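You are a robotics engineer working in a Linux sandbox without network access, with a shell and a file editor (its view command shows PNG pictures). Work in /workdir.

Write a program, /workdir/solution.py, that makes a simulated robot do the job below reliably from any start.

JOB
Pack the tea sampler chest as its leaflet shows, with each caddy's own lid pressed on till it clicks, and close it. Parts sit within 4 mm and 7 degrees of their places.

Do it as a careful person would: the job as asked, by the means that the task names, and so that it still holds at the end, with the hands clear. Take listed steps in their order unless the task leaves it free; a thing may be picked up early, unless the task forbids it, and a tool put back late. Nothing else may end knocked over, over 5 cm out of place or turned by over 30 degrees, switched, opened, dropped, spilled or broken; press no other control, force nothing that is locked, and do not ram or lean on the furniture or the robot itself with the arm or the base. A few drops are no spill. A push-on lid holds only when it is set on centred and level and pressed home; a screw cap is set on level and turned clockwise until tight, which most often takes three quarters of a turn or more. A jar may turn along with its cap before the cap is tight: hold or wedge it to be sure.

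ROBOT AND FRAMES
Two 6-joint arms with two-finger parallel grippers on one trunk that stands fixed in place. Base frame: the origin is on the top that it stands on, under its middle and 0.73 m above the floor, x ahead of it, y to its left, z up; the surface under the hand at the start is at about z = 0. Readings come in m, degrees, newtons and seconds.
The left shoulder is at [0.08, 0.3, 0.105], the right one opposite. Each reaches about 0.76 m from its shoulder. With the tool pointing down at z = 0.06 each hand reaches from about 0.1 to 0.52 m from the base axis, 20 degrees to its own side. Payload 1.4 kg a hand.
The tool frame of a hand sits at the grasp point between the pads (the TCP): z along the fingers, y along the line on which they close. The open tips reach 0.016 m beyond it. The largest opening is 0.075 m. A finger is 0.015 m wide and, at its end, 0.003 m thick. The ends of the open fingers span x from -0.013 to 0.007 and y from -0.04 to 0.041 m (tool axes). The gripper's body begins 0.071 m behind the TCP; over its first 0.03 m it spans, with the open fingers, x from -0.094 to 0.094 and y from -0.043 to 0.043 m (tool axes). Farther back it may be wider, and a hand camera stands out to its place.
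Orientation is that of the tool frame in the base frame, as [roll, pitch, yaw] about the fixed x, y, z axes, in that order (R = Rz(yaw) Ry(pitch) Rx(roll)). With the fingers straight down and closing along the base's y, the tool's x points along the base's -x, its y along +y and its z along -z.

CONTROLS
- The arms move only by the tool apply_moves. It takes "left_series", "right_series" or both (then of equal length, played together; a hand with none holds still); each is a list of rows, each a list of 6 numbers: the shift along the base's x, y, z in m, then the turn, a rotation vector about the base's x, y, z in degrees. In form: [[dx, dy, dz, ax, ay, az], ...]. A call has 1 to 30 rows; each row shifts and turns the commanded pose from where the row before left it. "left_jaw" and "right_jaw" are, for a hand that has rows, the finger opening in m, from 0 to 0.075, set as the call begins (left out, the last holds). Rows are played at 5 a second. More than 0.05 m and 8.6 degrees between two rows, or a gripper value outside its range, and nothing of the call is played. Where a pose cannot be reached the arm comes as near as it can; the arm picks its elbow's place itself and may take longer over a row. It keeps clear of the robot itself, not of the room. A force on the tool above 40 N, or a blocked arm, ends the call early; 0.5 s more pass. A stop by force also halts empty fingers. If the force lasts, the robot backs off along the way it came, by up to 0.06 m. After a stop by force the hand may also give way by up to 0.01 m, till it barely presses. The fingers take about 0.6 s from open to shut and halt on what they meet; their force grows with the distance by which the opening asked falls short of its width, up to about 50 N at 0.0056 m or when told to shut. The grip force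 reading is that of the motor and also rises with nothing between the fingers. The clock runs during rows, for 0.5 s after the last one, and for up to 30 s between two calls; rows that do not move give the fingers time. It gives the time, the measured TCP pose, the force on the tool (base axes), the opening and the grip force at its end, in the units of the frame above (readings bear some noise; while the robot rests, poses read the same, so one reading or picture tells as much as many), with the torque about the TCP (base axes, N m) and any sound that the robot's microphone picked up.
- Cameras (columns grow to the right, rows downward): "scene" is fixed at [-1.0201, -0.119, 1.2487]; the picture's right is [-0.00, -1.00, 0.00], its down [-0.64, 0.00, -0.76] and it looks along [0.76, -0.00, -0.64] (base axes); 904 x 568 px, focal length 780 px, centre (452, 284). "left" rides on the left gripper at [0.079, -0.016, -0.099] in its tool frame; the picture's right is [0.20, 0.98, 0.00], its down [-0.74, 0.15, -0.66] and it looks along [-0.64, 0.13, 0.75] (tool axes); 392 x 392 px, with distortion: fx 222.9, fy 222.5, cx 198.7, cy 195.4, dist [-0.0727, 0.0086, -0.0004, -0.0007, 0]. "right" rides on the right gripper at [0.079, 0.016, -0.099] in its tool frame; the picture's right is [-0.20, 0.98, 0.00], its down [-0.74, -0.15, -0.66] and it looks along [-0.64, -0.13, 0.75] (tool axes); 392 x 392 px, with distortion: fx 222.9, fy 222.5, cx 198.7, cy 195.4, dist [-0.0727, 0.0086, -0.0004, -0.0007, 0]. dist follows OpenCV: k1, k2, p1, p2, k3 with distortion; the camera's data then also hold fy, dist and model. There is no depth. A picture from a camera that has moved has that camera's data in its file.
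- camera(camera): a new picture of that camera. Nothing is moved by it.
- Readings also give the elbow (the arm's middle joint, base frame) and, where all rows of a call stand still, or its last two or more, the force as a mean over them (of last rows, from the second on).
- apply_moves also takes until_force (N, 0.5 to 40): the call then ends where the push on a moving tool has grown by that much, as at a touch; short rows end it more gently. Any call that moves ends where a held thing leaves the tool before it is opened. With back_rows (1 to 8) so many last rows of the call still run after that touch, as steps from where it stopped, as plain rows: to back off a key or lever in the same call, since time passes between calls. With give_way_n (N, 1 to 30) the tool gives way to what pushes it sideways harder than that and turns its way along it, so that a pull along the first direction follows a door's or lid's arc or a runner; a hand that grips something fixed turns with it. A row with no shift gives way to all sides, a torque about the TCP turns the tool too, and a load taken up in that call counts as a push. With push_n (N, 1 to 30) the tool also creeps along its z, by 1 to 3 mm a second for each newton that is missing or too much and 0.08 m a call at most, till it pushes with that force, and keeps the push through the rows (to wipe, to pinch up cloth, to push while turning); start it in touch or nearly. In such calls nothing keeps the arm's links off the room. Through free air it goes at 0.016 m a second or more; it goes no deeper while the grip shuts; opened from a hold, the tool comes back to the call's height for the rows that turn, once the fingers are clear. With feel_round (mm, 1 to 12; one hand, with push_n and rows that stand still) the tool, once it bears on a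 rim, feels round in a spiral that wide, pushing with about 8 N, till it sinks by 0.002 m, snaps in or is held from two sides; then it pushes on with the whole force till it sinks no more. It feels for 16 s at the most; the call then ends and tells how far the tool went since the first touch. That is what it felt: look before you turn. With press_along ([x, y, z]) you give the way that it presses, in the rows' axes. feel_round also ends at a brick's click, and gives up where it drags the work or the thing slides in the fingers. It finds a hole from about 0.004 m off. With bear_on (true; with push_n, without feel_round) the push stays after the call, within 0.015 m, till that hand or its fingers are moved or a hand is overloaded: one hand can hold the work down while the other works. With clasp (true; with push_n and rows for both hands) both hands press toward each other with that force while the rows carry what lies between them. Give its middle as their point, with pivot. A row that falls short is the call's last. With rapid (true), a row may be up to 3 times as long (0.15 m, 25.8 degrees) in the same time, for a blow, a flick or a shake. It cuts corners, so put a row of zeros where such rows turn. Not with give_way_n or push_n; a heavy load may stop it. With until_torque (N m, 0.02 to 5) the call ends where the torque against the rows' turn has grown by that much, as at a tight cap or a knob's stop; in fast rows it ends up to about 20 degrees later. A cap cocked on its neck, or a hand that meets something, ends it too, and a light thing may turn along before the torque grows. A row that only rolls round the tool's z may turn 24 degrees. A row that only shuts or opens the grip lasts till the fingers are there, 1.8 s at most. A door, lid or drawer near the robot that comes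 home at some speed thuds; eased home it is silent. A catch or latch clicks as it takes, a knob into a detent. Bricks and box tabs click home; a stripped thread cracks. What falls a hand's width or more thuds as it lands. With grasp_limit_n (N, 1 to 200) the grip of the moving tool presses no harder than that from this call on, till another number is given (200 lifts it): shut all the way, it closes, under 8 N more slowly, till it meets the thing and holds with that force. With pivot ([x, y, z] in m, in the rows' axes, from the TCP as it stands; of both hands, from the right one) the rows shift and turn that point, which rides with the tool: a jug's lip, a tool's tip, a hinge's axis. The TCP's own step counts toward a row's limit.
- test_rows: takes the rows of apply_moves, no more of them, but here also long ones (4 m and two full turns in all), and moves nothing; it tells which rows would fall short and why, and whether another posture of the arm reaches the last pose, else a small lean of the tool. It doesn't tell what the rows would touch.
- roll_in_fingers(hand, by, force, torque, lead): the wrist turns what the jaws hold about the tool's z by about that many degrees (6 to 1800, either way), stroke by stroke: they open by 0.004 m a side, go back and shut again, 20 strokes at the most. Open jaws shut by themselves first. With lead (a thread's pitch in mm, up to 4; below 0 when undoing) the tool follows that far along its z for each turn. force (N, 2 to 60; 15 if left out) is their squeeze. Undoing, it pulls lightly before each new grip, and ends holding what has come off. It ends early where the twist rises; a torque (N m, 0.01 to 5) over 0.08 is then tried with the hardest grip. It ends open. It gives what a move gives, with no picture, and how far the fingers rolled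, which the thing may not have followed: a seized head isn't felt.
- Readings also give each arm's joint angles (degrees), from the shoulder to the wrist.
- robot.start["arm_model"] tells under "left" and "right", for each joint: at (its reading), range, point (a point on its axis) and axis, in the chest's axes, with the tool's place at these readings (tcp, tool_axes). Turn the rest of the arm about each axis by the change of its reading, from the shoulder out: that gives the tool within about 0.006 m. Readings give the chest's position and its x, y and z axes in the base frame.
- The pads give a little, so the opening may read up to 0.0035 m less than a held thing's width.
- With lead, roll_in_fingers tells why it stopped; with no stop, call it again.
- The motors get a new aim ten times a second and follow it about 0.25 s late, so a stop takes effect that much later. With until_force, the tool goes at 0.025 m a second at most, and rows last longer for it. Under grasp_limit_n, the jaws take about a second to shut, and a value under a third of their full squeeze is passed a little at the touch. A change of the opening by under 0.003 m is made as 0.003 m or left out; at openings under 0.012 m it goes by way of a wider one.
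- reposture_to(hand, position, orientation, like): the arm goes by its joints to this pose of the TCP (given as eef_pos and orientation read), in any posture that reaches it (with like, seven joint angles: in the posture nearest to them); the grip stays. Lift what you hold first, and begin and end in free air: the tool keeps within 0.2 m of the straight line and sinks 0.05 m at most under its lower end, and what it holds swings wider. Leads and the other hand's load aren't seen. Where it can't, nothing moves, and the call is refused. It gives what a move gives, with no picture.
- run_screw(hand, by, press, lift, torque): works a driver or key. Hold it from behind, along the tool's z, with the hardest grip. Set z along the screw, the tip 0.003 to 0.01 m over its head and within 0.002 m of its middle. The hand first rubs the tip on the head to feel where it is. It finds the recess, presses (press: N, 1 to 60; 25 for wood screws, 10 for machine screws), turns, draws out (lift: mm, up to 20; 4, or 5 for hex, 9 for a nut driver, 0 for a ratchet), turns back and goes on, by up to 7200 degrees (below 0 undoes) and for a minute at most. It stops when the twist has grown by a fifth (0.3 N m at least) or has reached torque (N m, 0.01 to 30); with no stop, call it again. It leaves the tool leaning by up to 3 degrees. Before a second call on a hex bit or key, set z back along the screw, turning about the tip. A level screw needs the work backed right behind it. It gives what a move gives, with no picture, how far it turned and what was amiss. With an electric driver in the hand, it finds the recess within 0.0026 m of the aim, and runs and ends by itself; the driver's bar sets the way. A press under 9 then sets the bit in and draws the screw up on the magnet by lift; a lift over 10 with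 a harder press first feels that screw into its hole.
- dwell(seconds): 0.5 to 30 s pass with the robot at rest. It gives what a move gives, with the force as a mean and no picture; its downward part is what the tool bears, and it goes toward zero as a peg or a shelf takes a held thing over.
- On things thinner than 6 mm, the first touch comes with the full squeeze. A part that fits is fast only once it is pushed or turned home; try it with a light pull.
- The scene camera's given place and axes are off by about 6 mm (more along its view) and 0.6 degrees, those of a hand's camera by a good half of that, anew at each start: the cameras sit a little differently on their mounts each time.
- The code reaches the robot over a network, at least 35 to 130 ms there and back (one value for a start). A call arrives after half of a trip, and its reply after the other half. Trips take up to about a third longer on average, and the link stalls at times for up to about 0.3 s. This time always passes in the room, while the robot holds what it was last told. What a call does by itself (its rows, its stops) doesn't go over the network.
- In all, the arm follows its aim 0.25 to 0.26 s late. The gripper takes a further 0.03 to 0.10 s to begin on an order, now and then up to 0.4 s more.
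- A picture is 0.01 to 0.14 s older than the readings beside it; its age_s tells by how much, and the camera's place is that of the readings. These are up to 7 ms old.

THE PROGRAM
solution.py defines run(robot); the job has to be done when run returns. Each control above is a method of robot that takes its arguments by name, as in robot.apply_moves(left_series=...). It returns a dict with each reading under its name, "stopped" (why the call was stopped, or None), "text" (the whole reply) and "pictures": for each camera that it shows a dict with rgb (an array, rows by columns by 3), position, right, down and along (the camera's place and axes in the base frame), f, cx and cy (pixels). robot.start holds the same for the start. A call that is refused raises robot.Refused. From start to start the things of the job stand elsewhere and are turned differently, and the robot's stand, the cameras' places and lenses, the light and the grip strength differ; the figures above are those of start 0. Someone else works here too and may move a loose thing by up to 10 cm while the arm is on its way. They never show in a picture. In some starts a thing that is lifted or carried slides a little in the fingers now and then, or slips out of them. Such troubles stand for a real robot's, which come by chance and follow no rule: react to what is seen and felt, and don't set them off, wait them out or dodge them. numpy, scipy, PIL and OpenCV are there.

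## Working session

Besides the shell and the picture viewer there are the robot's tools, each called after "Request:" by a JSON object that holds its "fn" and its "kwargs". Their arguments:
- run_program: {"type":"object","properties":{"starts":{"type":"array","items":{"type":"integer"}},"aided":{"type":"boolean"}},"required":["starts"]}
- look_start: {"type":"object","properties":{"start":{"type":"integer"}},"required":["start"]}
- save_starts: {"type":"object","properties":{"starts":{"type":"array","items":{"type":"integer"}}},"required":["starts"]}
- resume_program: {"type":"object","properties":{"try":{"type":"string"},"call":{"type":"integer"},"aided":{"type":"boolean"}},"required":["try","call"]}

Start 0 reads:
t: 0.0
left_eef_pos: [0.3042, 0.2966, 0.1323]
left_orientation: [-179.6, -1.0, -179.9]
left_ft_force: [-0.2, 0.1, -0.5]
left_torque: [-0.01, -0.03, -0.02]
left_finger_gap: 0.0749
left_finger_force: 0.0
left_joint angles: [0.5, 4.3, 0.0, 98.7, 78.0, 89.6, 0.5]
left_elbow: [0.1001, 0.2999, 0.368]
right_eef_pos: [0.3953, -0.2964, 0.1226]
right_orientation: [179.7, -2.1, 179.9]
right_ft_force: [-0.4, -0.6, 0.4]
right_torque: [-0.02, -0.01, 0.01]
right_finger_gap: 0.0749
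right_finger_force: 0.1
right_joint angles: [0.4, 26.2, 0.0, 73.2, 82.7, 89.7, 0.5]
right_elbow: [0.197, -0.2989, 0.3419]
chest position: [0.0002, 0.0, 0.1049]
chest axes: [[1.0, 0.0, 0.0], [0.0, 1.0, 0.0], [0.0, 0.0, 1.0]]
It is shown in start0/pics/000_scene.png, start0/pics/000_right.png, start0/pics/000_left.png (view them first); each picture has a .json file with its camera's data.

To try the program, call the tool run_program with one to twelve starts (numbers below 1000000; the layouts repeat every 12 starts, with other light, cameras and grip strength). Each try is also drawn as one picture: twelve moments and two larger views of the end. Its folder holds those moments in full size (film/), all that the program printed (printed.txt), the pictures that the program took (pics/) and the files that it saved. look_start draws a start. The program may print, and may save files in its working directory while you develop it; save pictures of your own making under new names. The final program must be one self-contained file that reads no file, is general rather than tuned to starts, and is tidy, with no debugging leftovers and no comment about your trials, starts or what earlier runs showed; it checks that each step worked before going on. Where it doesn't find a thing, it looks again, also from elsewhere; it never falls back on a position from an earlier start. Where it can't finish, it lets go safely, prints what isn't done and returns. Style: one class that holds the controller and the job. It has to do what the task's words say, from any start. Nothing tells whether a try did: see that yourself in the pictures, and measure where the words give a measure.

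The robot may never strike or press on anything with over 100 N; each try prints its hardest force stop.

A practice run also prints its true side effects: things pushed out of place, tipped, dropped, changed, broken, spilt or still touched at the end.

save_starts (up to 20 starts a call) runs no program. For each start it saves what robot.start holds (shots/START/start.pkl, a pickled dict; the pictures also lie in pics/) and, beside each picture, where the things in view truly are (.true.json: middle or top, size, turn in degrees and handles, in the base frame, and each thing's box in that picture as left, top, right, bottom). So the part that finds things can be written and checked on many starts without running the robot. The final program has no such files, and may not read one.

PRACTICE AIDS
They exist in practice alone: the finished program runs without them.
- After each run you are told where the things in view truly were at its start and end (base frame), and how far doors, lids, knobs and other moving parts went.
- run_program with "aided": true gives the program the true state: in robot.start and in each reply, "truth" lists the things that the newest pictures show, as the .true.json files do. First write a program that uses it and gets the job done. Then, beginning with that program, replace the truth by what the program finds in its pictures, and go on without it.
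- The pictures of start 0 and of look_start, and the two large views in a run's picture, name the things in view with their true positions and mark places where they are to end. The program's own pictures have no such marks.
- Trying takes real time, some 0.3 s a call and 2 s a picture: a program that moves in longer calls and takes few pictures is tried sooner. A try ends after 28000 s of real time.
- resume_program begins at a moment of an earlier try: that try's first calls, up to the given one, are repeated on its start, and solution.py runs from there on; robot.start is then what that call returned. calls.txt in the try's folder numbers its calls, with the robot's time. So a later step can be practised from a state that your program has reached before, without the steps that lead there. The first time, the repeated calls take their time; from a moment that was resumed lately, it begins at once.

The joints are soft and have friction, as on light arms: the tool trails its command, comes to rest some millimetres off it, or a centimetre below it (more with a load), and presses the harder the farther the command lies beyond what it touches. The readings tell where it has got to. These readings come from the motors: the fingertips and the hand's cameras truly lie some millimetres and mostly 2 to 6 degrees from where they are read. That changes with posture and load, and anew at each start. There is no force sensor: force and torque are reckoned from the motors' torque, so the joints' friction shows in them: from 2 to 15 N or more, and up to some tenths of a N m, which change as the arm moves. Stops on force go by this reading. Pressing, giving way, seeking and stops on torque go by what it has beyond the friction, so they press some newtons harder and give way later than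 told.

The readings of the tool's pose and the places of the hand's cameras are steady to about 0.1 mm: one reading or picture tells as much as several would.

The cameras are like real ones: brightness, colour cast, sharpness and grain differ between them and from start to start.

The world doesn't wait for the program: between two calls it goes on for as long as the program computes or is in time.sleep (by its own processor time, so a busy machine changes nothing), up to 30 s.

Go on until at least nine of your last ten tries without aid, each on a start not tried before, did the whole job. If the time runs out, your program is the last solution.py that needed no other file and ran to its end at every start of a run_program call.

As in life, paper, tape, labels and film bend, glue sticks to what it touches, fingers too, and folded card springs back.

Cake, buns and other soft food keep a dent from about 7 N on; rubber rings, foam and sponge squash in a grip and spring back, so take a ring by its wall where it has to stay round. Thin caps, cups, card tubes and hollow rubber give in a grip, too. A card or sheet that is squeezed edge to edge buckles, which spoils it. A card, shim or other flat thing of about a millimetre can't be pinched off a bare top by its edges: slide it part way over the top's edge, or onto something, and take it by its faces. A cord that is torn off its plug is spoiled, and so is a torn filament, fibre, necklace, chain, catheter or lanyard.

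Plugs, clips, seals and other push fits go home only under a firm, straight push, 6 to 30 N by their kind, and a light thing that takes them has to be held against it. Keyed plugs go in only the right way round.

```bash
cd /workdir; ls -laR . | head -50; cat start0/pics/*.json; nproc; free -g; python3 -V
```

```text
.:
total 16
drwxr-xr-x  4 agent agent 4096 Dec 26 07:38 .
drwxr-xr-x 22 root  root  4096 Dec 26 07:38 ..
drwxr-xr-x  2 agent agent 4096 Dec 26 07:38 pics
drwxr-xr-x  3 agent agent 4096 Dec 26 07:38 start0

./pics:
total 8
drwxr-xr-x 2 agent agent 4096 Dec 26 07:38 .
drwxr-xr-x 4 agent agent 4096 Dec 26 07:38 ..

./start0:
total 12
drwxr-xr-x 3 agent agent 4096 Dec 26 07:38 .
drwxr-xr-x 4 agent agent 4096 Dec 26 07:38 ..
drwxr-xr-x 2 agent agent 4096 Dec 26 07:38 pics

./start0/pics:
total 1184
drwxr-xr-x 2 agent agent   4096 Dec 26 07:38 .
drwxr-xr-x 3 agent agent   4096 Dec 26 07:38 ..
-rw-r--r-- 1 agent agent    278 Jan  1  1970 000_left.json
-rw-r--r-- 1 agent agent 217277 Jan  1  1970 000_left.png
-rw-r--r-- 1 agent agent    280 Jan  1  1970 000_right.json
-rw-r--r-- 1 agent agent 219117 Jan  1  1970 000_right.png
-rw-r--r-- 1 agent agent    195 Jan  1  1970 000_scene.json
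-rw-r--r-- 1 agent agent 749462 Jan  1  1970 000_scene.png
{"position": [0.2271, 0.2809, 0.2328], "right": [-0.2042, 0.9789, -0.0032], "down": [0.7494, 0.1584, 0.6428], "along": [0.6299, 0.1288, -0.766], "f": 222.9, "cx": 198.7, "cy": 195.4, "fy": 222.5, "dist": [-0.0727, 0.0086, -0.0004, -0.0007, 0], "model": "radial", "age_s": 0.121}{"position": [0.3205, -0.2808, 0.2249], "right": [0.205, 0.9787, -0.0026], "down": [0.7618, -0.1578, 0.6283], "along": [0.6146, -0.1308, -0.7779], "f": 222.9, "cx": 198.7, "cy": 195.4, "fy": 222.5, "dist": [-0.0727, 0.0086, -0.0004, -0.0007, 0], "model": "radial", "age_s": 0.116}{"position": [-1.0201, -0.119, 1.2487], "right": [-0.004, -1.0, 0.0], "down": [-0.6449, 0.0026, -0.7642], "along": [0.7642, -0.003, -0.6449], "f": 780.3, "cx": 452.0, "cy": 284.0, "age_s": 0.108}2
               total        used        free      shared  buff/cache   available
Mem:               3           0           3           0           0           3
Swap:              0           0           0
Python 3.13.15
```

View /workdir/start0/pics/000_scene.png

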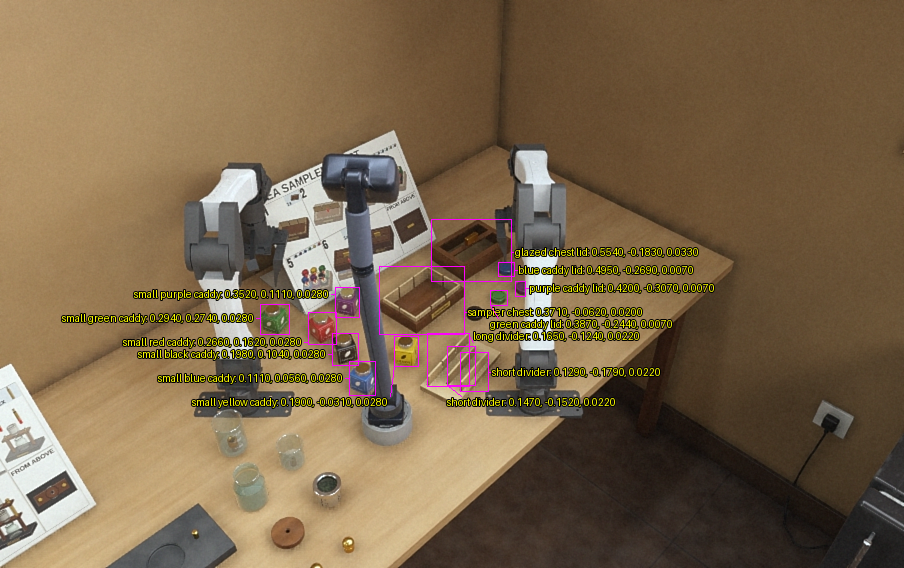

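View /workdir/start0/pics/000_left.png

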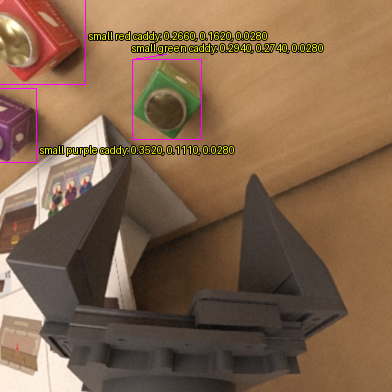

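View /workdir/start0/pics/000_right.png

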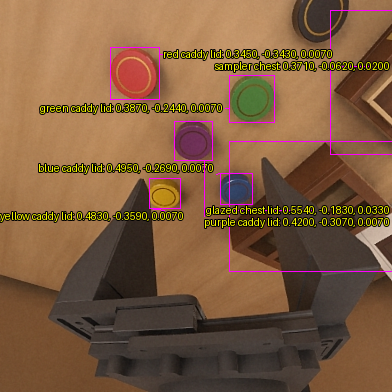

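Request:
{"fn": "save_starts", "kwargs": {"starts": [0,1,2,3,4,5,6,7,8,9,10,11]}}

```text
shots/0: start.pkl, pics/000_scene.true.json, pics/000_right.true.json, pics/000_left.true.json
shots/1: start.pkl, pics/000_scene.true.json, pics/000_right.true.json, pics/000_left.true.json
shots/2: start.pkl, pics/000_scene.true.json, pics/000_right.true.json, pics/000_left.true.json
shots/3: start.pkl, pics/000_scene.true.json, pics/000_right.true.json, pics/000_left.true.json
shots/4: start.pkl, pics/000_scene.true.json, pics/000_right.true.json, pics/000_left.true.json
shots/5: start.pkl, pics/000_scene.true.json, pics/000_right.true.json, pics/000_left.true.json
shots/6: start.pkl, pics/000_scene.true.json, pics/000_right.true.json, pics/000_left.true.json
shots/7: start.pkl, pics/000_scene.true.json, pics/000_right.true.json, pics/000_left.true.json
shots/8: start.pkl, pics/000_scene.true.json, pics/000_right.true.json, pics/000_left.true.json
shots/9: start.pkl, pics/000_scene.true.json, pics/000_right.true.json, pics/000_left.true.json
shots/10: start.pkl, pics/000_scene.true.json, pics/000_right.true.json, pics/000_left.true.json
shots/11: start.pkl, pics/000_scene.true.json, pics/000_right.true.json, pics/000_left.true.json
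```

Request:
{"fn": "look_start", "kwargs": {"start": 1}}

```text
t: 0.0
left_eef_pos: [0.299, 0.2426, 0.1175]
left_orientation: [-179.6, -0.3, -180.0]
left_ft_force: [1.0, 1.3, -0.2]
left_torque: [-0.02, 0.03, 0.01]
left_finger_gap: 0.0749
left_finger_force: 0.0
left_joint angles: [11.2, 3.9, 0.0, 102.4, 74.0, 89.6, 11.2]
left_elbow: [0.0969, 0.2932, 0.3679]
right_eef_pos: [0.1889, -0.6288, 0.1185]
right_orientation: [-179.4, -0.1, 179.8]
right_ft_force: [0.1, -0.1, -0.5]
right_torque: [-0.03, 0.01, 0.0]
right_finger_gap: 0.0749
right_finger_force: 0.1
right_joint angles: [-62.1, 21.7, 0.0, 80.2, 77.7, 90.4, -62.0]
right_elbow: [0.1152, -0.4039, 0.3499]
chest position: [-0.0, 0.0002, 0.105]
chest axes: [[1.0, 0.0, 0.0], [0.0, 1.0, 0.0], [0.0, 0.0, 1.0]]
pictures: runs/002_start1/pics/000_scene.png, runs/002_start1/pics/000_right.png, runs/002_start1/pics/000_left.png
```

```bash
cd /workdir; cat shots/0/pics/000_scene.true.json; echo; cat shots/0/pics/000_right.true.json; echo; cat shots/0/pics/000_left.true.json; python3 -c "
import pickle
s=pickle.load(open('shots/0/start.pkl','rb'))
for k,v in s.items():
    if k!='pictures': print(k,':',v)
for k,v in s['pictures'].items(): print(k,{a:(b if a!='rgb' else b.shape) for a,b in v.items()})
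"; pip list 2>/dev/null
```

```text
{"time_s": 0.0, "things": [{"name": "sampler chest", "centre": [0.371, -0.062, 0.02], "size": [0.17, 0.119, 0.04], "yaw": -41.0, "tilt": 0, "foot_top_z": [0.0, 0.04], "box": [379, 266, 464, 334]}, {"name": "long divider", "centre": [0.165, -0.124, 0.022], "size": [0.156, 0.004, 0.034], "yaw": -34.0, "tilt": 0, "foot_top_z": [0.005, 0.039], "box": [427, 333, 469, 386]}, {"name": "short divider", "centre": [0.129, -0.179, 0.022], "size": [0.104, 0.004, 0.034], "yaw": -34.0, "tilt": 0, "foot_top_z": [0.005, 0.039], "box": [460, 352, 488, 391]}, {"name": "short divider", "centre": [0.147, -0.152, 0.022], "size": [0.104, 0.004, 0.034], "yaw": -34.0, "tilt": 0, "foot_top_z": [0.005, 0.039], "box": [447, 346, 475, 385]}, {"name": "small red caddy", "centre": [0.266, 0.162, 0.028], "size": [0.044, 0.044, 0.055], "yaw": -49.0, "tilt": 0, "foot_top_z": [0.0, 0.055], "box": [308, 312, 336, 344]}, {"name": "small yellow caddy", "centre": [0.19, -0.031, 0.028], "size": [0.044, 0.044, 0.055], "yaw": -11.0, "tilt": 0, "foot_top_z": [0.0, 0.055], "box": [394, 336, 418, 366]}, {"name": "small green caddy", "centre": [0.294, 0.274, 0.028], "size": [0.044, 0.044, 0.055], "yaw": -24.0, "tilt": 0, "foot_top_z": [0.0, 0.055], "box": [260, 304, 289, 334]}, {"name": "small blue caddy", "centre": [0.111, 0.056, 0.028], "size": [0.044, 0.044, 0.055], "yaw": -30.0, "tilt": 0, "foot_top_z": [0.0, 0.055], "box": [349, 361, 375, 395]}, {"name": "small purple caddy", "centre": [0.352, 0.111, 0.028], "size": [0.044, 0.044, 0.055], "yaw": -18.0, "tilt": 0, "foot_top_z": [0.0, 0.055], "box": [335, 287, 359, 317]}, {"name": "small black caddy", "centre": [0.198, 0.104, 0.028], "size": [0.044, 0.044, 0.055], "yaw": -68.0, "tilt": 0, "foot_top_z": [0.0, 0.055], "box": [332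, 333, 358, 365]}, {"name": "glazed chest lid", "centre": [0.554, -0.183, 0.033], "size": [0.17, 0.119, 0.066], "yaw": -46.0, "tilt": 0, "foot_top_z": [0.0, 0.066], "box": [431, 219, 511, 281]}, {"name": "red caddy lid", "centre": [0.345, -0.343, 0.007], "size": [0.04, 0.04, 0.014], "yaw": -75.0, "tilt": 0, "foot_top_z": [0.0, 0.014]}, {"name": "yellow caddy lid", "centre": [0.483, -0.359, 0.007], "size": [0.04, 0.04, 0.014], "yaw": -24.0, "tilt": 0, "foot_top_z": [0.0, 0.014]}, {"name": "green caddy lid", "centre": [0.387, -0.244, 0.007], "size": [0.04, 0.04, 0.014], "yaw": -30.0, "tilt": 0, "foot_top_z": [0.0, 0.014], "box": [490, 290, 507, 305]}, {"name": "blue caddy lid", "centre": [0.495, -0.269, 0.007], "size": [0.04, 0.04, 0.014], "yaw": -34.0, "tilt": 0, "foot_top_z": [0.0, 0.014], "box": [498, 262, 514, 276]}, {"name": "purple caddy lid", "centre": [0.42, -0.307, 0.007], "size": [0.04, 0.04, 0.014], "yaw": -62.0, "tilt": 0, "foot_top_z": [0.0, 0.014], "box": [515, 281, 525, 296]}]}
{"time_s": 0.0, "things": [{"name": "sampler chest", "centre": [0.371, -0.062, 0.02], "size": [0.17, 0.119, 0.04], "yaw": -41.0, "tilt": 0, "foot_top_z": [0.0, 0.04], "box": [330, 10, 407, 154]}, {"name": "long divider", "centre": [0.165, -0.124, 0.022], "size": [0.156, 0.004, 0.034], "yaw": -34.0, "tilt": 0, "foot_top_z": [0.005, 0.039]}, {"name": "short divider", "centre": [0.129, -0.179, 0.022], "size": [0.104, 0.004, 0.034], "yaw": -34.0, "tilt": 0, "foot_top_z": [0.005, 0.039]}, {"name": "short divider", "centre": [0.147, -0.152, 0.022], "size": [0.104, 0.004, 0.034], "yaw": -34.0, "tilt": 0, "foot_top_z": [0.005, 0.039]}, {"name": "small red caddy", "centre": [0.266, 0.162, 0.028], "size": [0.044, 0.044, 0.055], "yaw": -49.0, "tilt": 0, "foot_top_z": [0.0, 0.055]}, {"name": "small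 yellow caddy", "centre": [0.19, -0.031, 0.028], "size": [0.044, 0.044, 0.055], "yaw": -11.0, "tilt": 0, "foot_top_z": [0.0, 0.055]}, {"name": "small green caddy", "centre": [0.294, 0.274, 0.028], "size": [0.044, 0.044, 0.055], "yaw": -24.0, "tilt": 0, "foot_top_z": [0.0, 0.055]}, {"name": "small blue caddy", "centre": [0.111, 0.056, 0.028], "size": [0.044, 0.044, 0.055], "yaw": -30.0, "tilt": 0, "foot_top_z": [0.0, 0.055]}, {"name": "small purple caddy", "centre": [0.352, 0.111, 0.028], "size": [0.044, 0.044, 0.055], "yaw": -18.0, "tilt": 0, "foot_top_z": [0.0, 0.055]}, {"name": "small black caddy", "centre": [0.198, 0.104, 0.028], "size": [0.044, 0.044, 0.055], "yaw": -68.0, "tilt": 0, "foot_top_z": [0.0, 0.055]}, {"name": "glazed chest lid", "centre": [0.554, -0.183, 0.033], "size": [0.17, 0.119, 0.066], "yaw": -46.0, "tilt": 0, "foot_top_z": [0.0, 0.066], "box": [229, 141, 394, 271]}, {"name": "red caddy lid", "centre": [0.345, -0.343, 0.007], "size": [0.04, 0.04, 0.014], "yaw": -75.0, "tilt": 0, "foot_top_z": [0.0, 0.014], "box": [110, 47, 159, 99]}, {"name": "yellow caddy lid", "centre": [0.483, -0.359, 0.007], "size": [0.04, 0.04, 0.014], "yaw": -24.0, "tilt": 0, "foot_top_z": [0.0, 0.014], "box": [149, 178, 180, 208]}, {"name": "green caddy lid", "centre": [0.387, -0.244, 0.007], "size": [0.04, 0.04, 0.014], "yaw": -30.0, "tilt": 0, "foot_top_z": [0.0, 0.014], "box": [229, 75, 274, 122]}, {"name": "blue caddy lid", "centre": [0.495, -0.269, 0.007], "size": [0.04, 0.04, 0.014], "yaw": -34.0, "tilt": 0, "foot_top_z": [0.0, 0.014], "box": [220, 173, 252, 204]}, {"name": "purple caddy lid", "centre": [0.42, -0.307, 0.007], "size": [0.04, 0.04, 0.014], "yaw": -62.0, "tilt": 0, "foot_top_z": [0.0, 0.014], "box": [174, 121, 212, 160]}]}
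{"time_s": 0.0, "things": [{"name": "sampler chest", "centre": [0.371, -0.062, 0.02], "size": [0.17, 0.119, 0.04], "yaw": -41.0, "tilt": 0, "foot_top_z": [0.0, 0.04]}, {"name": "long divider", "centre": [0.165, -0.124, 0.022], "size": [0.156, 0.004, 0.034], "yaw": -34.0, "tilt": 0, "foot_top_z": [0.005, 0.039]}, {"name": "short divider", "centre": [0.129, -0.179, 0.022], "size": [0.104, 0.004, 0.034], "yaw": -34.0, "tilt": 0, "foot_top_z": [0.005, 0.039]}, {"name": "short divider", "centre": [0.147, -0.152, 0.022], "size": [0.104, 0.004, 0.034], "yaw": -34.0, "tilt": 0, "foot_top_z": [0.005, 0.039]}, {"name": "small red caddy", "centre": [0.266, 0.162, 0.028], "size": [0.044, 0.044, 0.055], "yaw": -49.0, "tilt": 0, "foot_top_z": [0.0, 0.055], "box": [-8, -10, 85, 84]}, {"name": "small yellow caddy", "centre": [0.19, -0.031, 0.028], "size": [0.044, 0.044, 0.055], "yaw": -11.0, "tilt": 0, "foot_top_z": [0.0, 0.055]}, {"name": "small green caddy", "centre": [0.294, 0.274, 0.028], "size": [0.044, 0.044, 0.055], "yaw": -24.0, "tilt": 0, "foot_top_z": [0.0, 0.055], "box": [132, 59, 201, 139]}, {"name": "small blue caddy", "centre": [0.111, 0.056, 0.028], "size": [0.044, 0.044, 0.055], "yaw": -30.0, "tilt": 0, "foot_top_z": [0.0, 0.055]}, {"name": "small purple caddy", "centre": [0.352, 0.111, 0.028], "size": [0.044, 0.044, 0.055], "yaw": -18.0, "tilt": 0, "foot_top_z": [0.0, 0.055], "box": [-11, 88, 36, 162]}, {"name": "small black caddy", "centre": [0.198, 0.104, 0.028], "size": [0.044, 0.044, 0.055], "yaw": -68.0, "tilt": 0, "foot_top_z": [0.0, 0.055]}, {"name": "glazed chest lid", "centre": [0.554, -0.183, 0.033], "size": [0.17, 0.119, 0.066], "yaw": -46.0, "tilt": 0, "foot_top_z": [0.0, 0.066]}, {"name": "red caddy lid", "centre": [0.345, -0.343, 0.007], "size": [0.04, 0.04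, 0.014], "yaw": -75.0, "tilt": 0, "foot_top_z": [0.0, 0.014]}, {"name": "yellow caddy lid", "centre": [0.483, -0.359, 0.007], "size": [0.04, 0.04, 0.014], "yaw": -24.0, "tilt": 0, "foot_top_z": [0.0, 0.014]}, {"name": "green caddy lid", "centre": [0.387, -0.244, 0.007], "size": [0.04, 0.04, 0.014], "yaw": -30.0, "tilt": 0, "foot_top_z": [0.0, 0.014]}, {"name": "blue caddy lid", "centre": [0.495, -0.269, 0.007], "size": [0.04, 0.04, 0.014], "yaw": -34.0, "tilt": 0, "foot_top_z": [0.0, 0.014]}, {"name": "purple caddy lid", "centre": [0.42, -0.307, 0.007], "size": [0.04, 0.04, 0.014], "yaw": -62.0, "tilt": 0, "foot_top_z": [0.0, 0.014]}]}stopped : None
text : t: 0.0
left_eef_pos: [0.3042, 0.2966, 0.1323]
left_orientation: [-179.6, -1.0, -179.9]
left_ft_force: [-0.2, 0.1, -0.5]
left_torque: [-0.01, -0.03, -0.02]
left_finger_gap: 0.0749
left_finger_force: 0.0
left_joint angles: [0.5, 4.3, 0.0, 98.7, 78.0, 89.6, 0.5]
left_elbow: [0.1001, 0.2999, 0.368]
right_eef_pos: [0.3953, -0.2964, 0.1226]
right_orientation: [179.7, -2.1, 179.9]
right_ft_force: [-0.4, -0.6, 0.4]
right_torque: [-0.02, -0.01, 0.01]
right_finger_gap: 0.0749
right_finger_force: 0.1
right_joint angles: [0.4, 26.2, 0.0, 73.2, 82.7, 89.7, 0.5]
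right_elbow: [0.197, -0.2989, 0.3419]
chest position: [0.0002, 0.0, 0.1049]
chest axes: [[1.0, 0.0, 0.0], [0.0, 1.0, 0.0], [0.0, 0.0, 1.0]]
t : 0.0
left_eef_pos : [0.3042, 0.2966, 0.1323]
left_orientation : [-179.6, -1.0, -179.9]
left_ft_force : [-0.2, 0.1, -0.5]
left_torque : [-0.01, -0.03, -0.02]
left_finger_gap : 0.0749
left_finger_force : 0.0
left_joint angles : [0.5, 4.3, 0.0, 98.7, 78.0, 89.6, 0.5]
left_elbow : [0.1001, 0.2999, 0.368]
right_eef_pos : [0.3953, -0.2964, 0.1226]
right_orientation : [179.7, -2.1, 179.9]
right_ft_force : [-0.4, -0.6, 0.4]
right_torque : [-0.02, -0.01, 0.01]
right_finger_gap : 0.0749
right_finger_force : 0.1
right_joint angles : [0.4, 26.2, 0.0, 73.2, 82.7, 89.7, 0.5]
right_elbow : [0.197, -0.2989, 0.3419]
chest position : [0.0002, 0.0, 0.1049]
chest axes : [[1.0, 0.0, 0.0], [0.0, 1.0, 0.0], [0.0, 0.0, 1.0]]
arm_model : {'left': {'at': [0.46, 4.34, 0.0, 98.66, 77.97, 89.6, 0.54], 'range': [[-148.0, 173.0], [-88.0, 118.0], [0.0, 0.0], [2.0, 175.0], [-88.0, 88.0], [2.0, 178.0], [-118.0, 118.0]], 'point': [[0.06, 0.3, -0.0409], [0.08, 0.2998, 0.0], [0.08, 0.2998, 0.0], [0.1, 0.2997, 0.2633], [0.3522, 0.2976, 0.2666], [0.3904, 0.2973, 0.192], [0.3503, 0.2974, 0.1573]], 'axis': [[0.0, 0.0, -1.0], [0.0081, 1.0, 0.0], [0.0, 0.0, 0.0], [0.0081, 1.0, 0.0], [0.0081, 1.0, 0.0], [0.9998, -0.0081, -0.0169], [0.017, 0.0068, 0.9998]], 'slides': [False, False, False, False, False, False, False], 'tcp': [0.3041, 0.2965, 0.0271], 'tool_axes': [[-0.9999, -0.0013, 0.017], [-0.0014, 1.0, -0.0068], [-0.017, -0.0068, -0.9998]]}, 'right': {'at': [0.43, 26.19, 0.0, 73.24, 82.67, 89.68, 0.52], 'range': [[-148.0, 173.0], [-88.0, 118.0], [0.0, 0.0], [2.0, 175.0], [-88.0, 88.0], [2.0, 178.0], [-118.0, 118.0]], 'point': [[0.06, -0.3, -0.0409], [0.08, -0.2998, 0.0], [0.08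, -0.2998, 0.0], [0.1965, -0.299, 0.2369], [0.448, -0.2971, 0.256], [0.4848, -0.2968, 0.1806], [0.444, -0.2969, 0.1467]], 'axis': [[0.0, 0.0, 1.0], [-0.0075, 1.0, 0.0], [0.0, 0.0, 0.0], [-0.0075, 1.0, 0.0], [-0.0075, 1.0, 0.0], [-0.9993, -0.0075, 0.0367], [-0.0367, 0.0053, -0.9993]], 'slides': [False, False, False, False, False, False, False], 'tcp': [0.3952, -0.2962, 0.0175], 'tool_axes': [[-0.9993, 0.0017, 0.0368], [0.0019, 1.0, 0.0052], [-0.0367, 0.0053, -0.9993]]}}
scene {'position': array([-1.0201, -0.119 ,  1.2487]), 'right': array([-0.004, -1.   ,  0.   ]), 'down': array([-0.6449,  0.0026, -0.7642]), 'along': array([ 0.7642, -0.003 , -0.6449]), 'f': 780.3, 'cx': 452.0, 'cy': 284.0, 'age_s': 0.108, 'rgb': (568, 904, 3)}
right {'position': array([ 0.3205, -0.2808,  0.2249]), 'right': array([ 0.205 ,  0.9787, -0.0026]), 'down': array([ 0.7618, -0.1578,  0.6283]), 'along': array([ 0.6146, -0.1308, -0.7779]), 'f': 222.9, 'cx': 198.7, 'cy': 195.4, 'fy': 222.5, 'dist': array([-0.0727,  0.0086, -0.0004, -0.0007,  0.    ]), 'model': 'radial', 'age_s': 0.116, 'rgb': (392, 392, 3)}
left {'position': array([0.2271, 0.2809, 0.2328]), 'right': array([-0.2042,  0.9789, -0.0032]), 'down': array([0.7494, 0.1584, 0.6428]), 'along': array([ 0.6299,  0.1288, -0.766 ]), 'f': 222.9, 'cx': 198.7, 'cy': 195.4, 'fy': 222.5, 'dist': array([-0.0727,  0.0086, -0.0004, -0.0007,  0.    ]), 'model': 'radial', 'age_s': 0.121, 'rgb': (392, 392, 3)}
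```

View /workdir/runs/002_start1/pics/000_scene.png

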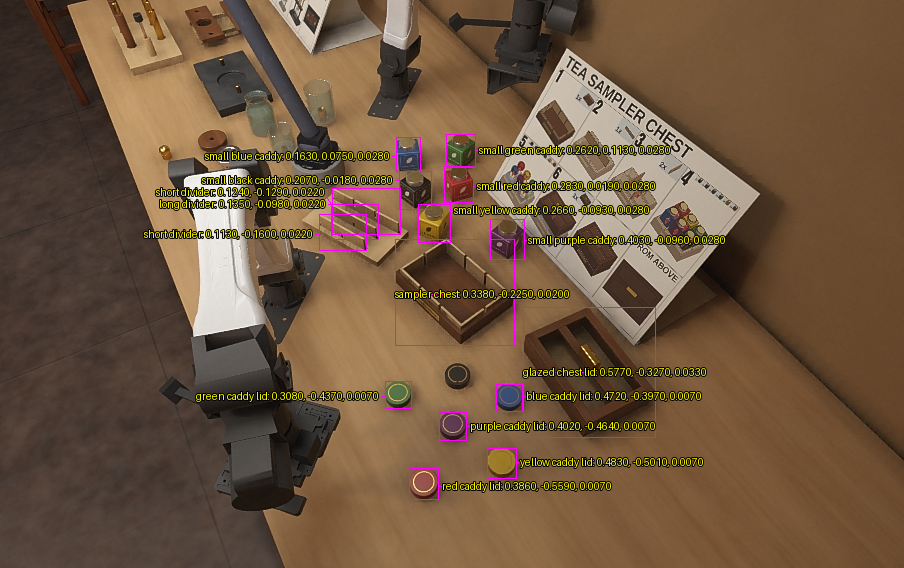

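```bash
cd /workdir; mkdir -p v; python3 -c "
import pickle,cv2,numpy as np
ims=[]
for i in range(12):
    s=pickle.load(open(f'shots/{i}/start.pkl','rb'))
    p=s['pictures']['scene']
    print(i,p['position'],p['along'],p['f'],p['rgb'].shape, s['left_eef_pos'], s['right_eef_pos'], s['arm_model']['left']['point'][0], s['arm_model']['right']['point'][0], s['chest position'])
    print('   ',{k:(v['f'],v['cx'],v['cy'],v.get('dist'),v['rgb'].shape) for k,v in s['pictures'].items() if k!='scene'})
    im=p['rgb'][:,:,::-1].copy()
    cv2.putText(im,str(i),(10,30),0,1,(255,255,255),2)
    ims.append(cv2.resize(im,(904,568)))
for k in range(3):
    cv2.imwrite(f'v/scenes{k}.png',np.vstack([np.hstack(ims[4*k:4*k+2]),np.hstack(ims[4*k+2:4*k+4])]))
"; python3 -c "
import numpy, scipy, cv2, PIL; print(numpy.__version__, scipy.__version__, cv2.__version__, PIL.__version__)"; python3 -c "import matplotlib" ; python3 -c "import mujoco"; which gcc g++
```

```text
0 [-1.0201 -0.119   1.2487] [ 0.7642 -0.003  -0.6449] 780.3 (568, 904, 3) [0.3042, 0.2966, 0.1323] [0.3953, -0.2964, 0.1226] [0.06, 0.3, -0.0409] [0.06, -0.3, -0.0409] [0.0002, 0.0, 0.1049]
    {'right': (222.9, 198.7, 195.4, array([-0.0727,  0.0086, -0.0004, -0.0007,  0.    ]), (392, 392, 3)), 'left': (222.9, 198.7, 195.4, array([-0.0727,  0.0086, -0.0004, -0.0007,  0.    ]), (392, 392, 3))}
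1 [ 0.504  -0.8559  0.8557] [-0.1599  0.5991 -0.7845] 632.4 (568, 904, 3) [0.299, 0.2426, 0.1175] [0.1889, -0.6288, 0.1185] [0.06, 0.3, -0.0409] [0.06, -0.3, -0.0409] [-0.0, 0.0002, 0.105]
    {'right': (222.9, 198.7, 195.4, array([-0.0727,  0.0086, -0.0004, -0.0007,  0.    ]), (392, 392, 3)), 'left': (222.9, 198.7, 195.4, array([-0.0727,  0.0086, -0.0004, -0.0007,  0.    ]), (392, 392, 3))}
2 [ 0.4307 -0.7764  0.9528] [-0.1606  0.4865 -0.8588] 623.4 (568, 904, 3) [0.2981, 0.2435, 0.129] [0.1895, -0.6281, 0.1181] [0.06, 0.3, -0.0409] [0.06, -0.3, -0.0409] [0.0, -0.0001, 0.1048]
    {'right': (222.9, 198.7, 195.4, array([-0.0727,  0.0086, -0.0004, -0.0007,  0.    ]), (392, 392, 3)), 'left': (222.9, 198.7, 195.4, array([-0.0727,  0.0086, -0.0004, -0.0007,  0.    ]), (392, 392, 3))}
3 [-1.0398  0.3283  1.0223] [ 0.7864 -0.3489 -0.5097] 780.3 (568, 904, 3) [0.2999, 0.2428, 0.1806] [0.1886, -0.6281, 0.1189] [0.06, 0.3, -0.0409] [0.06, -0.3, -0.0409] [-0.0001, 0.0002, 0.105]
    {'right': (222.9, 198.7, 195.4, array([-0.0727,  0.0086, -0.0004, -0.0007,  0.    ]), (392, 392, 3)), 'left': (222.9, 198.7, 195.4, array([-0.0727,  0.0086, -0.0004, -0.0007,  0.    ]), (392, 392, 3))}
4 [ 0.5243 -0.6788  0.931 ] [-0.2592  0.4651 -0.8465] 631.2 (568, 904, 3) [0.3064, 0.2966, 0.18] [0.3968, -0.2962, 0.1214] [0.06, 0.3, -0.0409] [0.06, -0.3, -0.0409] [0.0001, 0.0001, 0.1051]
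    {'right': (222.9, 198.7, 195.4, array([-0.0727,  0.0086, -0.0004, -0.0007,  0.    ]), (392, 392, 3)), 'left': (222.9, 198.7, 195.4, array([-0.0727,  0.0086, -0.0004, -0.0007,  0.    ]), (392, 392, 3))}
5 [ 0.3751 -0.9241  0.8171] [-0.1023  0.6668 -0.7381] 694.6 (568, 904, 3) [0.2972, 0.2433, 0.1384] [0.1892, -0.6274, 0.1182] [0.06, 0.3, -0.0409] [0.06, -0.3, -0.0409] [-0.0001, -0.0, 0.105]
    {'right': (222.9, 198.7, 195.4, array([-0.0727,  0.0086, -0.0004, -0.0007,  0.    ]), (392, 392, 3)), 'left': (222.9, 198.7, 195.4, array([-0.0727,  0.0086, -0.0004, -0.0007,  0.    ]), (392, 392, 3))}
6 [-0.6911 -0.1815  0.9361] [ 0.7877 -0.028  -0.6154] 780.3 (568, 904, 3) [0.2984, 0.2433, 0.1272] [0.3947, -0.2958, 0.1235] [0.06, 0.3, -0.0409] [0.06, -0.3, -0.0409] [0.0, 0.0, 0.105]
    {'right': (222.9, 198.7, 195.4, array([-0.0727,  0.0086, -0.0004, -0.0007,  0.    ]), (392, 392, 3)), 'left': (222.9, 198.7, 195.4, array([-0.0727,  0.0086, -0.0004, -0.0007,  0.    ]), (392, 392, 3))}
7 [ 0.358  -0.9046  0.7271] [-0.105   0.7059 -0.7005] 678.7 (568, 904, 3) [0.297, 0.2438, 0.1171] [0.3978, -0.2964, 0.1208] [0.06, 0.3, -0.0409] [0.06, -0.3, -0.0409] [-0.0001, -0.0002, 0.1049]
    {'right': (222.9, 198.7, 195.4, array([-0.0727,  0.0086, -0.0004, -0.0007,  0.    ]), (392, 392, 3)), 'left': (222.9, 198.7, 195.4, array([-0.0727,  0.0086, -0.0004, -0.0007,  0.    ]), (392, 392, 3))}
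8 [-0.6869 -0.2993  0.9487] [ 0.7762  0.0216 -0.6301] 780.3 (568, 904, 3) [0.2974, 0.2439, 0.1171] [0.3968, -0.2959, 0.1206] [0.06, 0.3, -0.0409] [0.06, -0.3, -0.0409] [-0.0001, -0.0, 0.1051]
    {'right': (222.9, 198.7, 195.4, array([-0.0727,  0.0086, -0.0004, -0.0007,  0.    ]), (392, 392, 3)), 'left': (222.9, 198.7, 195.4, array([-0.0727,  0.0086, -0.0004, -0.0007,  0.    ]), (392, 392, 3))}
9 [-0.6965 -0.1404  0.935 ] [ 0.7879 -0.0387 -0.6145] 780.3 (568, 904, 3) [0.2976, 0.243, 0.1304] [0.3976, -0.2962, 0.1231] [0.06, 0.3, -0.0409] [0.06, -0.3, -0.0409] [0.0001, -0.0002, 0.105]
    {'right': (222.9, 198.7, 195.4, array([-0.0727,  0.0086, -0.0004, -0.0007,  0.    ]), (392, 392, 3)), 'left': (222.9, 198.7, 195.4, array([-0.0727,  0.0086, -0.0004, -0.0007,  0.    ]), (392, 392, 3))}
10 [-0.7498  0.0873  0.8167] [ 0.8248 -0.205  -0.5269] 780.3 (568, 904, 3) [0.2998, 0.242, 0.1803] [0.3981, -0.2954, 0.1198] [0.06, 0.3, -0.0409] [0.06, -0.3, -0.0409] [-0.0002, -0.0001, 0.105]
    {'right': (222.9, 198.7, 195.4, array([-0.0727,  0.0086, -0.0004, -0.0007,  0.    ]), (392, 392, 3)), 'left': (222.9, 198.7, 195.4, array([-0.0727,  0.0086, -0.0004, -0.0007,  0.    ]), (392, 392, 3))}
11 [-0.9109 -0.13    1.3538] [ 0.7075 -0.0101 -0.7066] 780.3 (568, 904, 3) [0.3075, 0.2966, 0.1809] [0.3979, -0.2954, 0.1201] [0.06, 0.3, -0.0409] [0.06, -0.3, -0.0409] [-0.0001, 0.0001, 0.105]
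    {'right': (222.9, 198.7, 195.4, array([-0.0727,  0.0086, -0.0004, -0.0007,  0.    ]), (392, 392, 3)), 'left': (222.9, 198.7, 195.4, array([-0.0727,  0.0086, -0.0004, -0.0007,  0.    ]), (392, 392, 3))}
2.3.5 1.16.1 4.12.0 12.3.0Traceback (most recent call last):
  File "<string>", line 1, in <module>
    import matplotlib
ModuleNotFoundError: No module named 'matplotlib'
which: no gcc in (/usr/local/sbin:/usr/local/bin:/usr/sbin:/usr/bin:/sbin:/bin)
which: no g++ in (/usr/local/sbin:/usr/local/bin:/usr/sbin:/usr/bin:/sbin:/bin)
```

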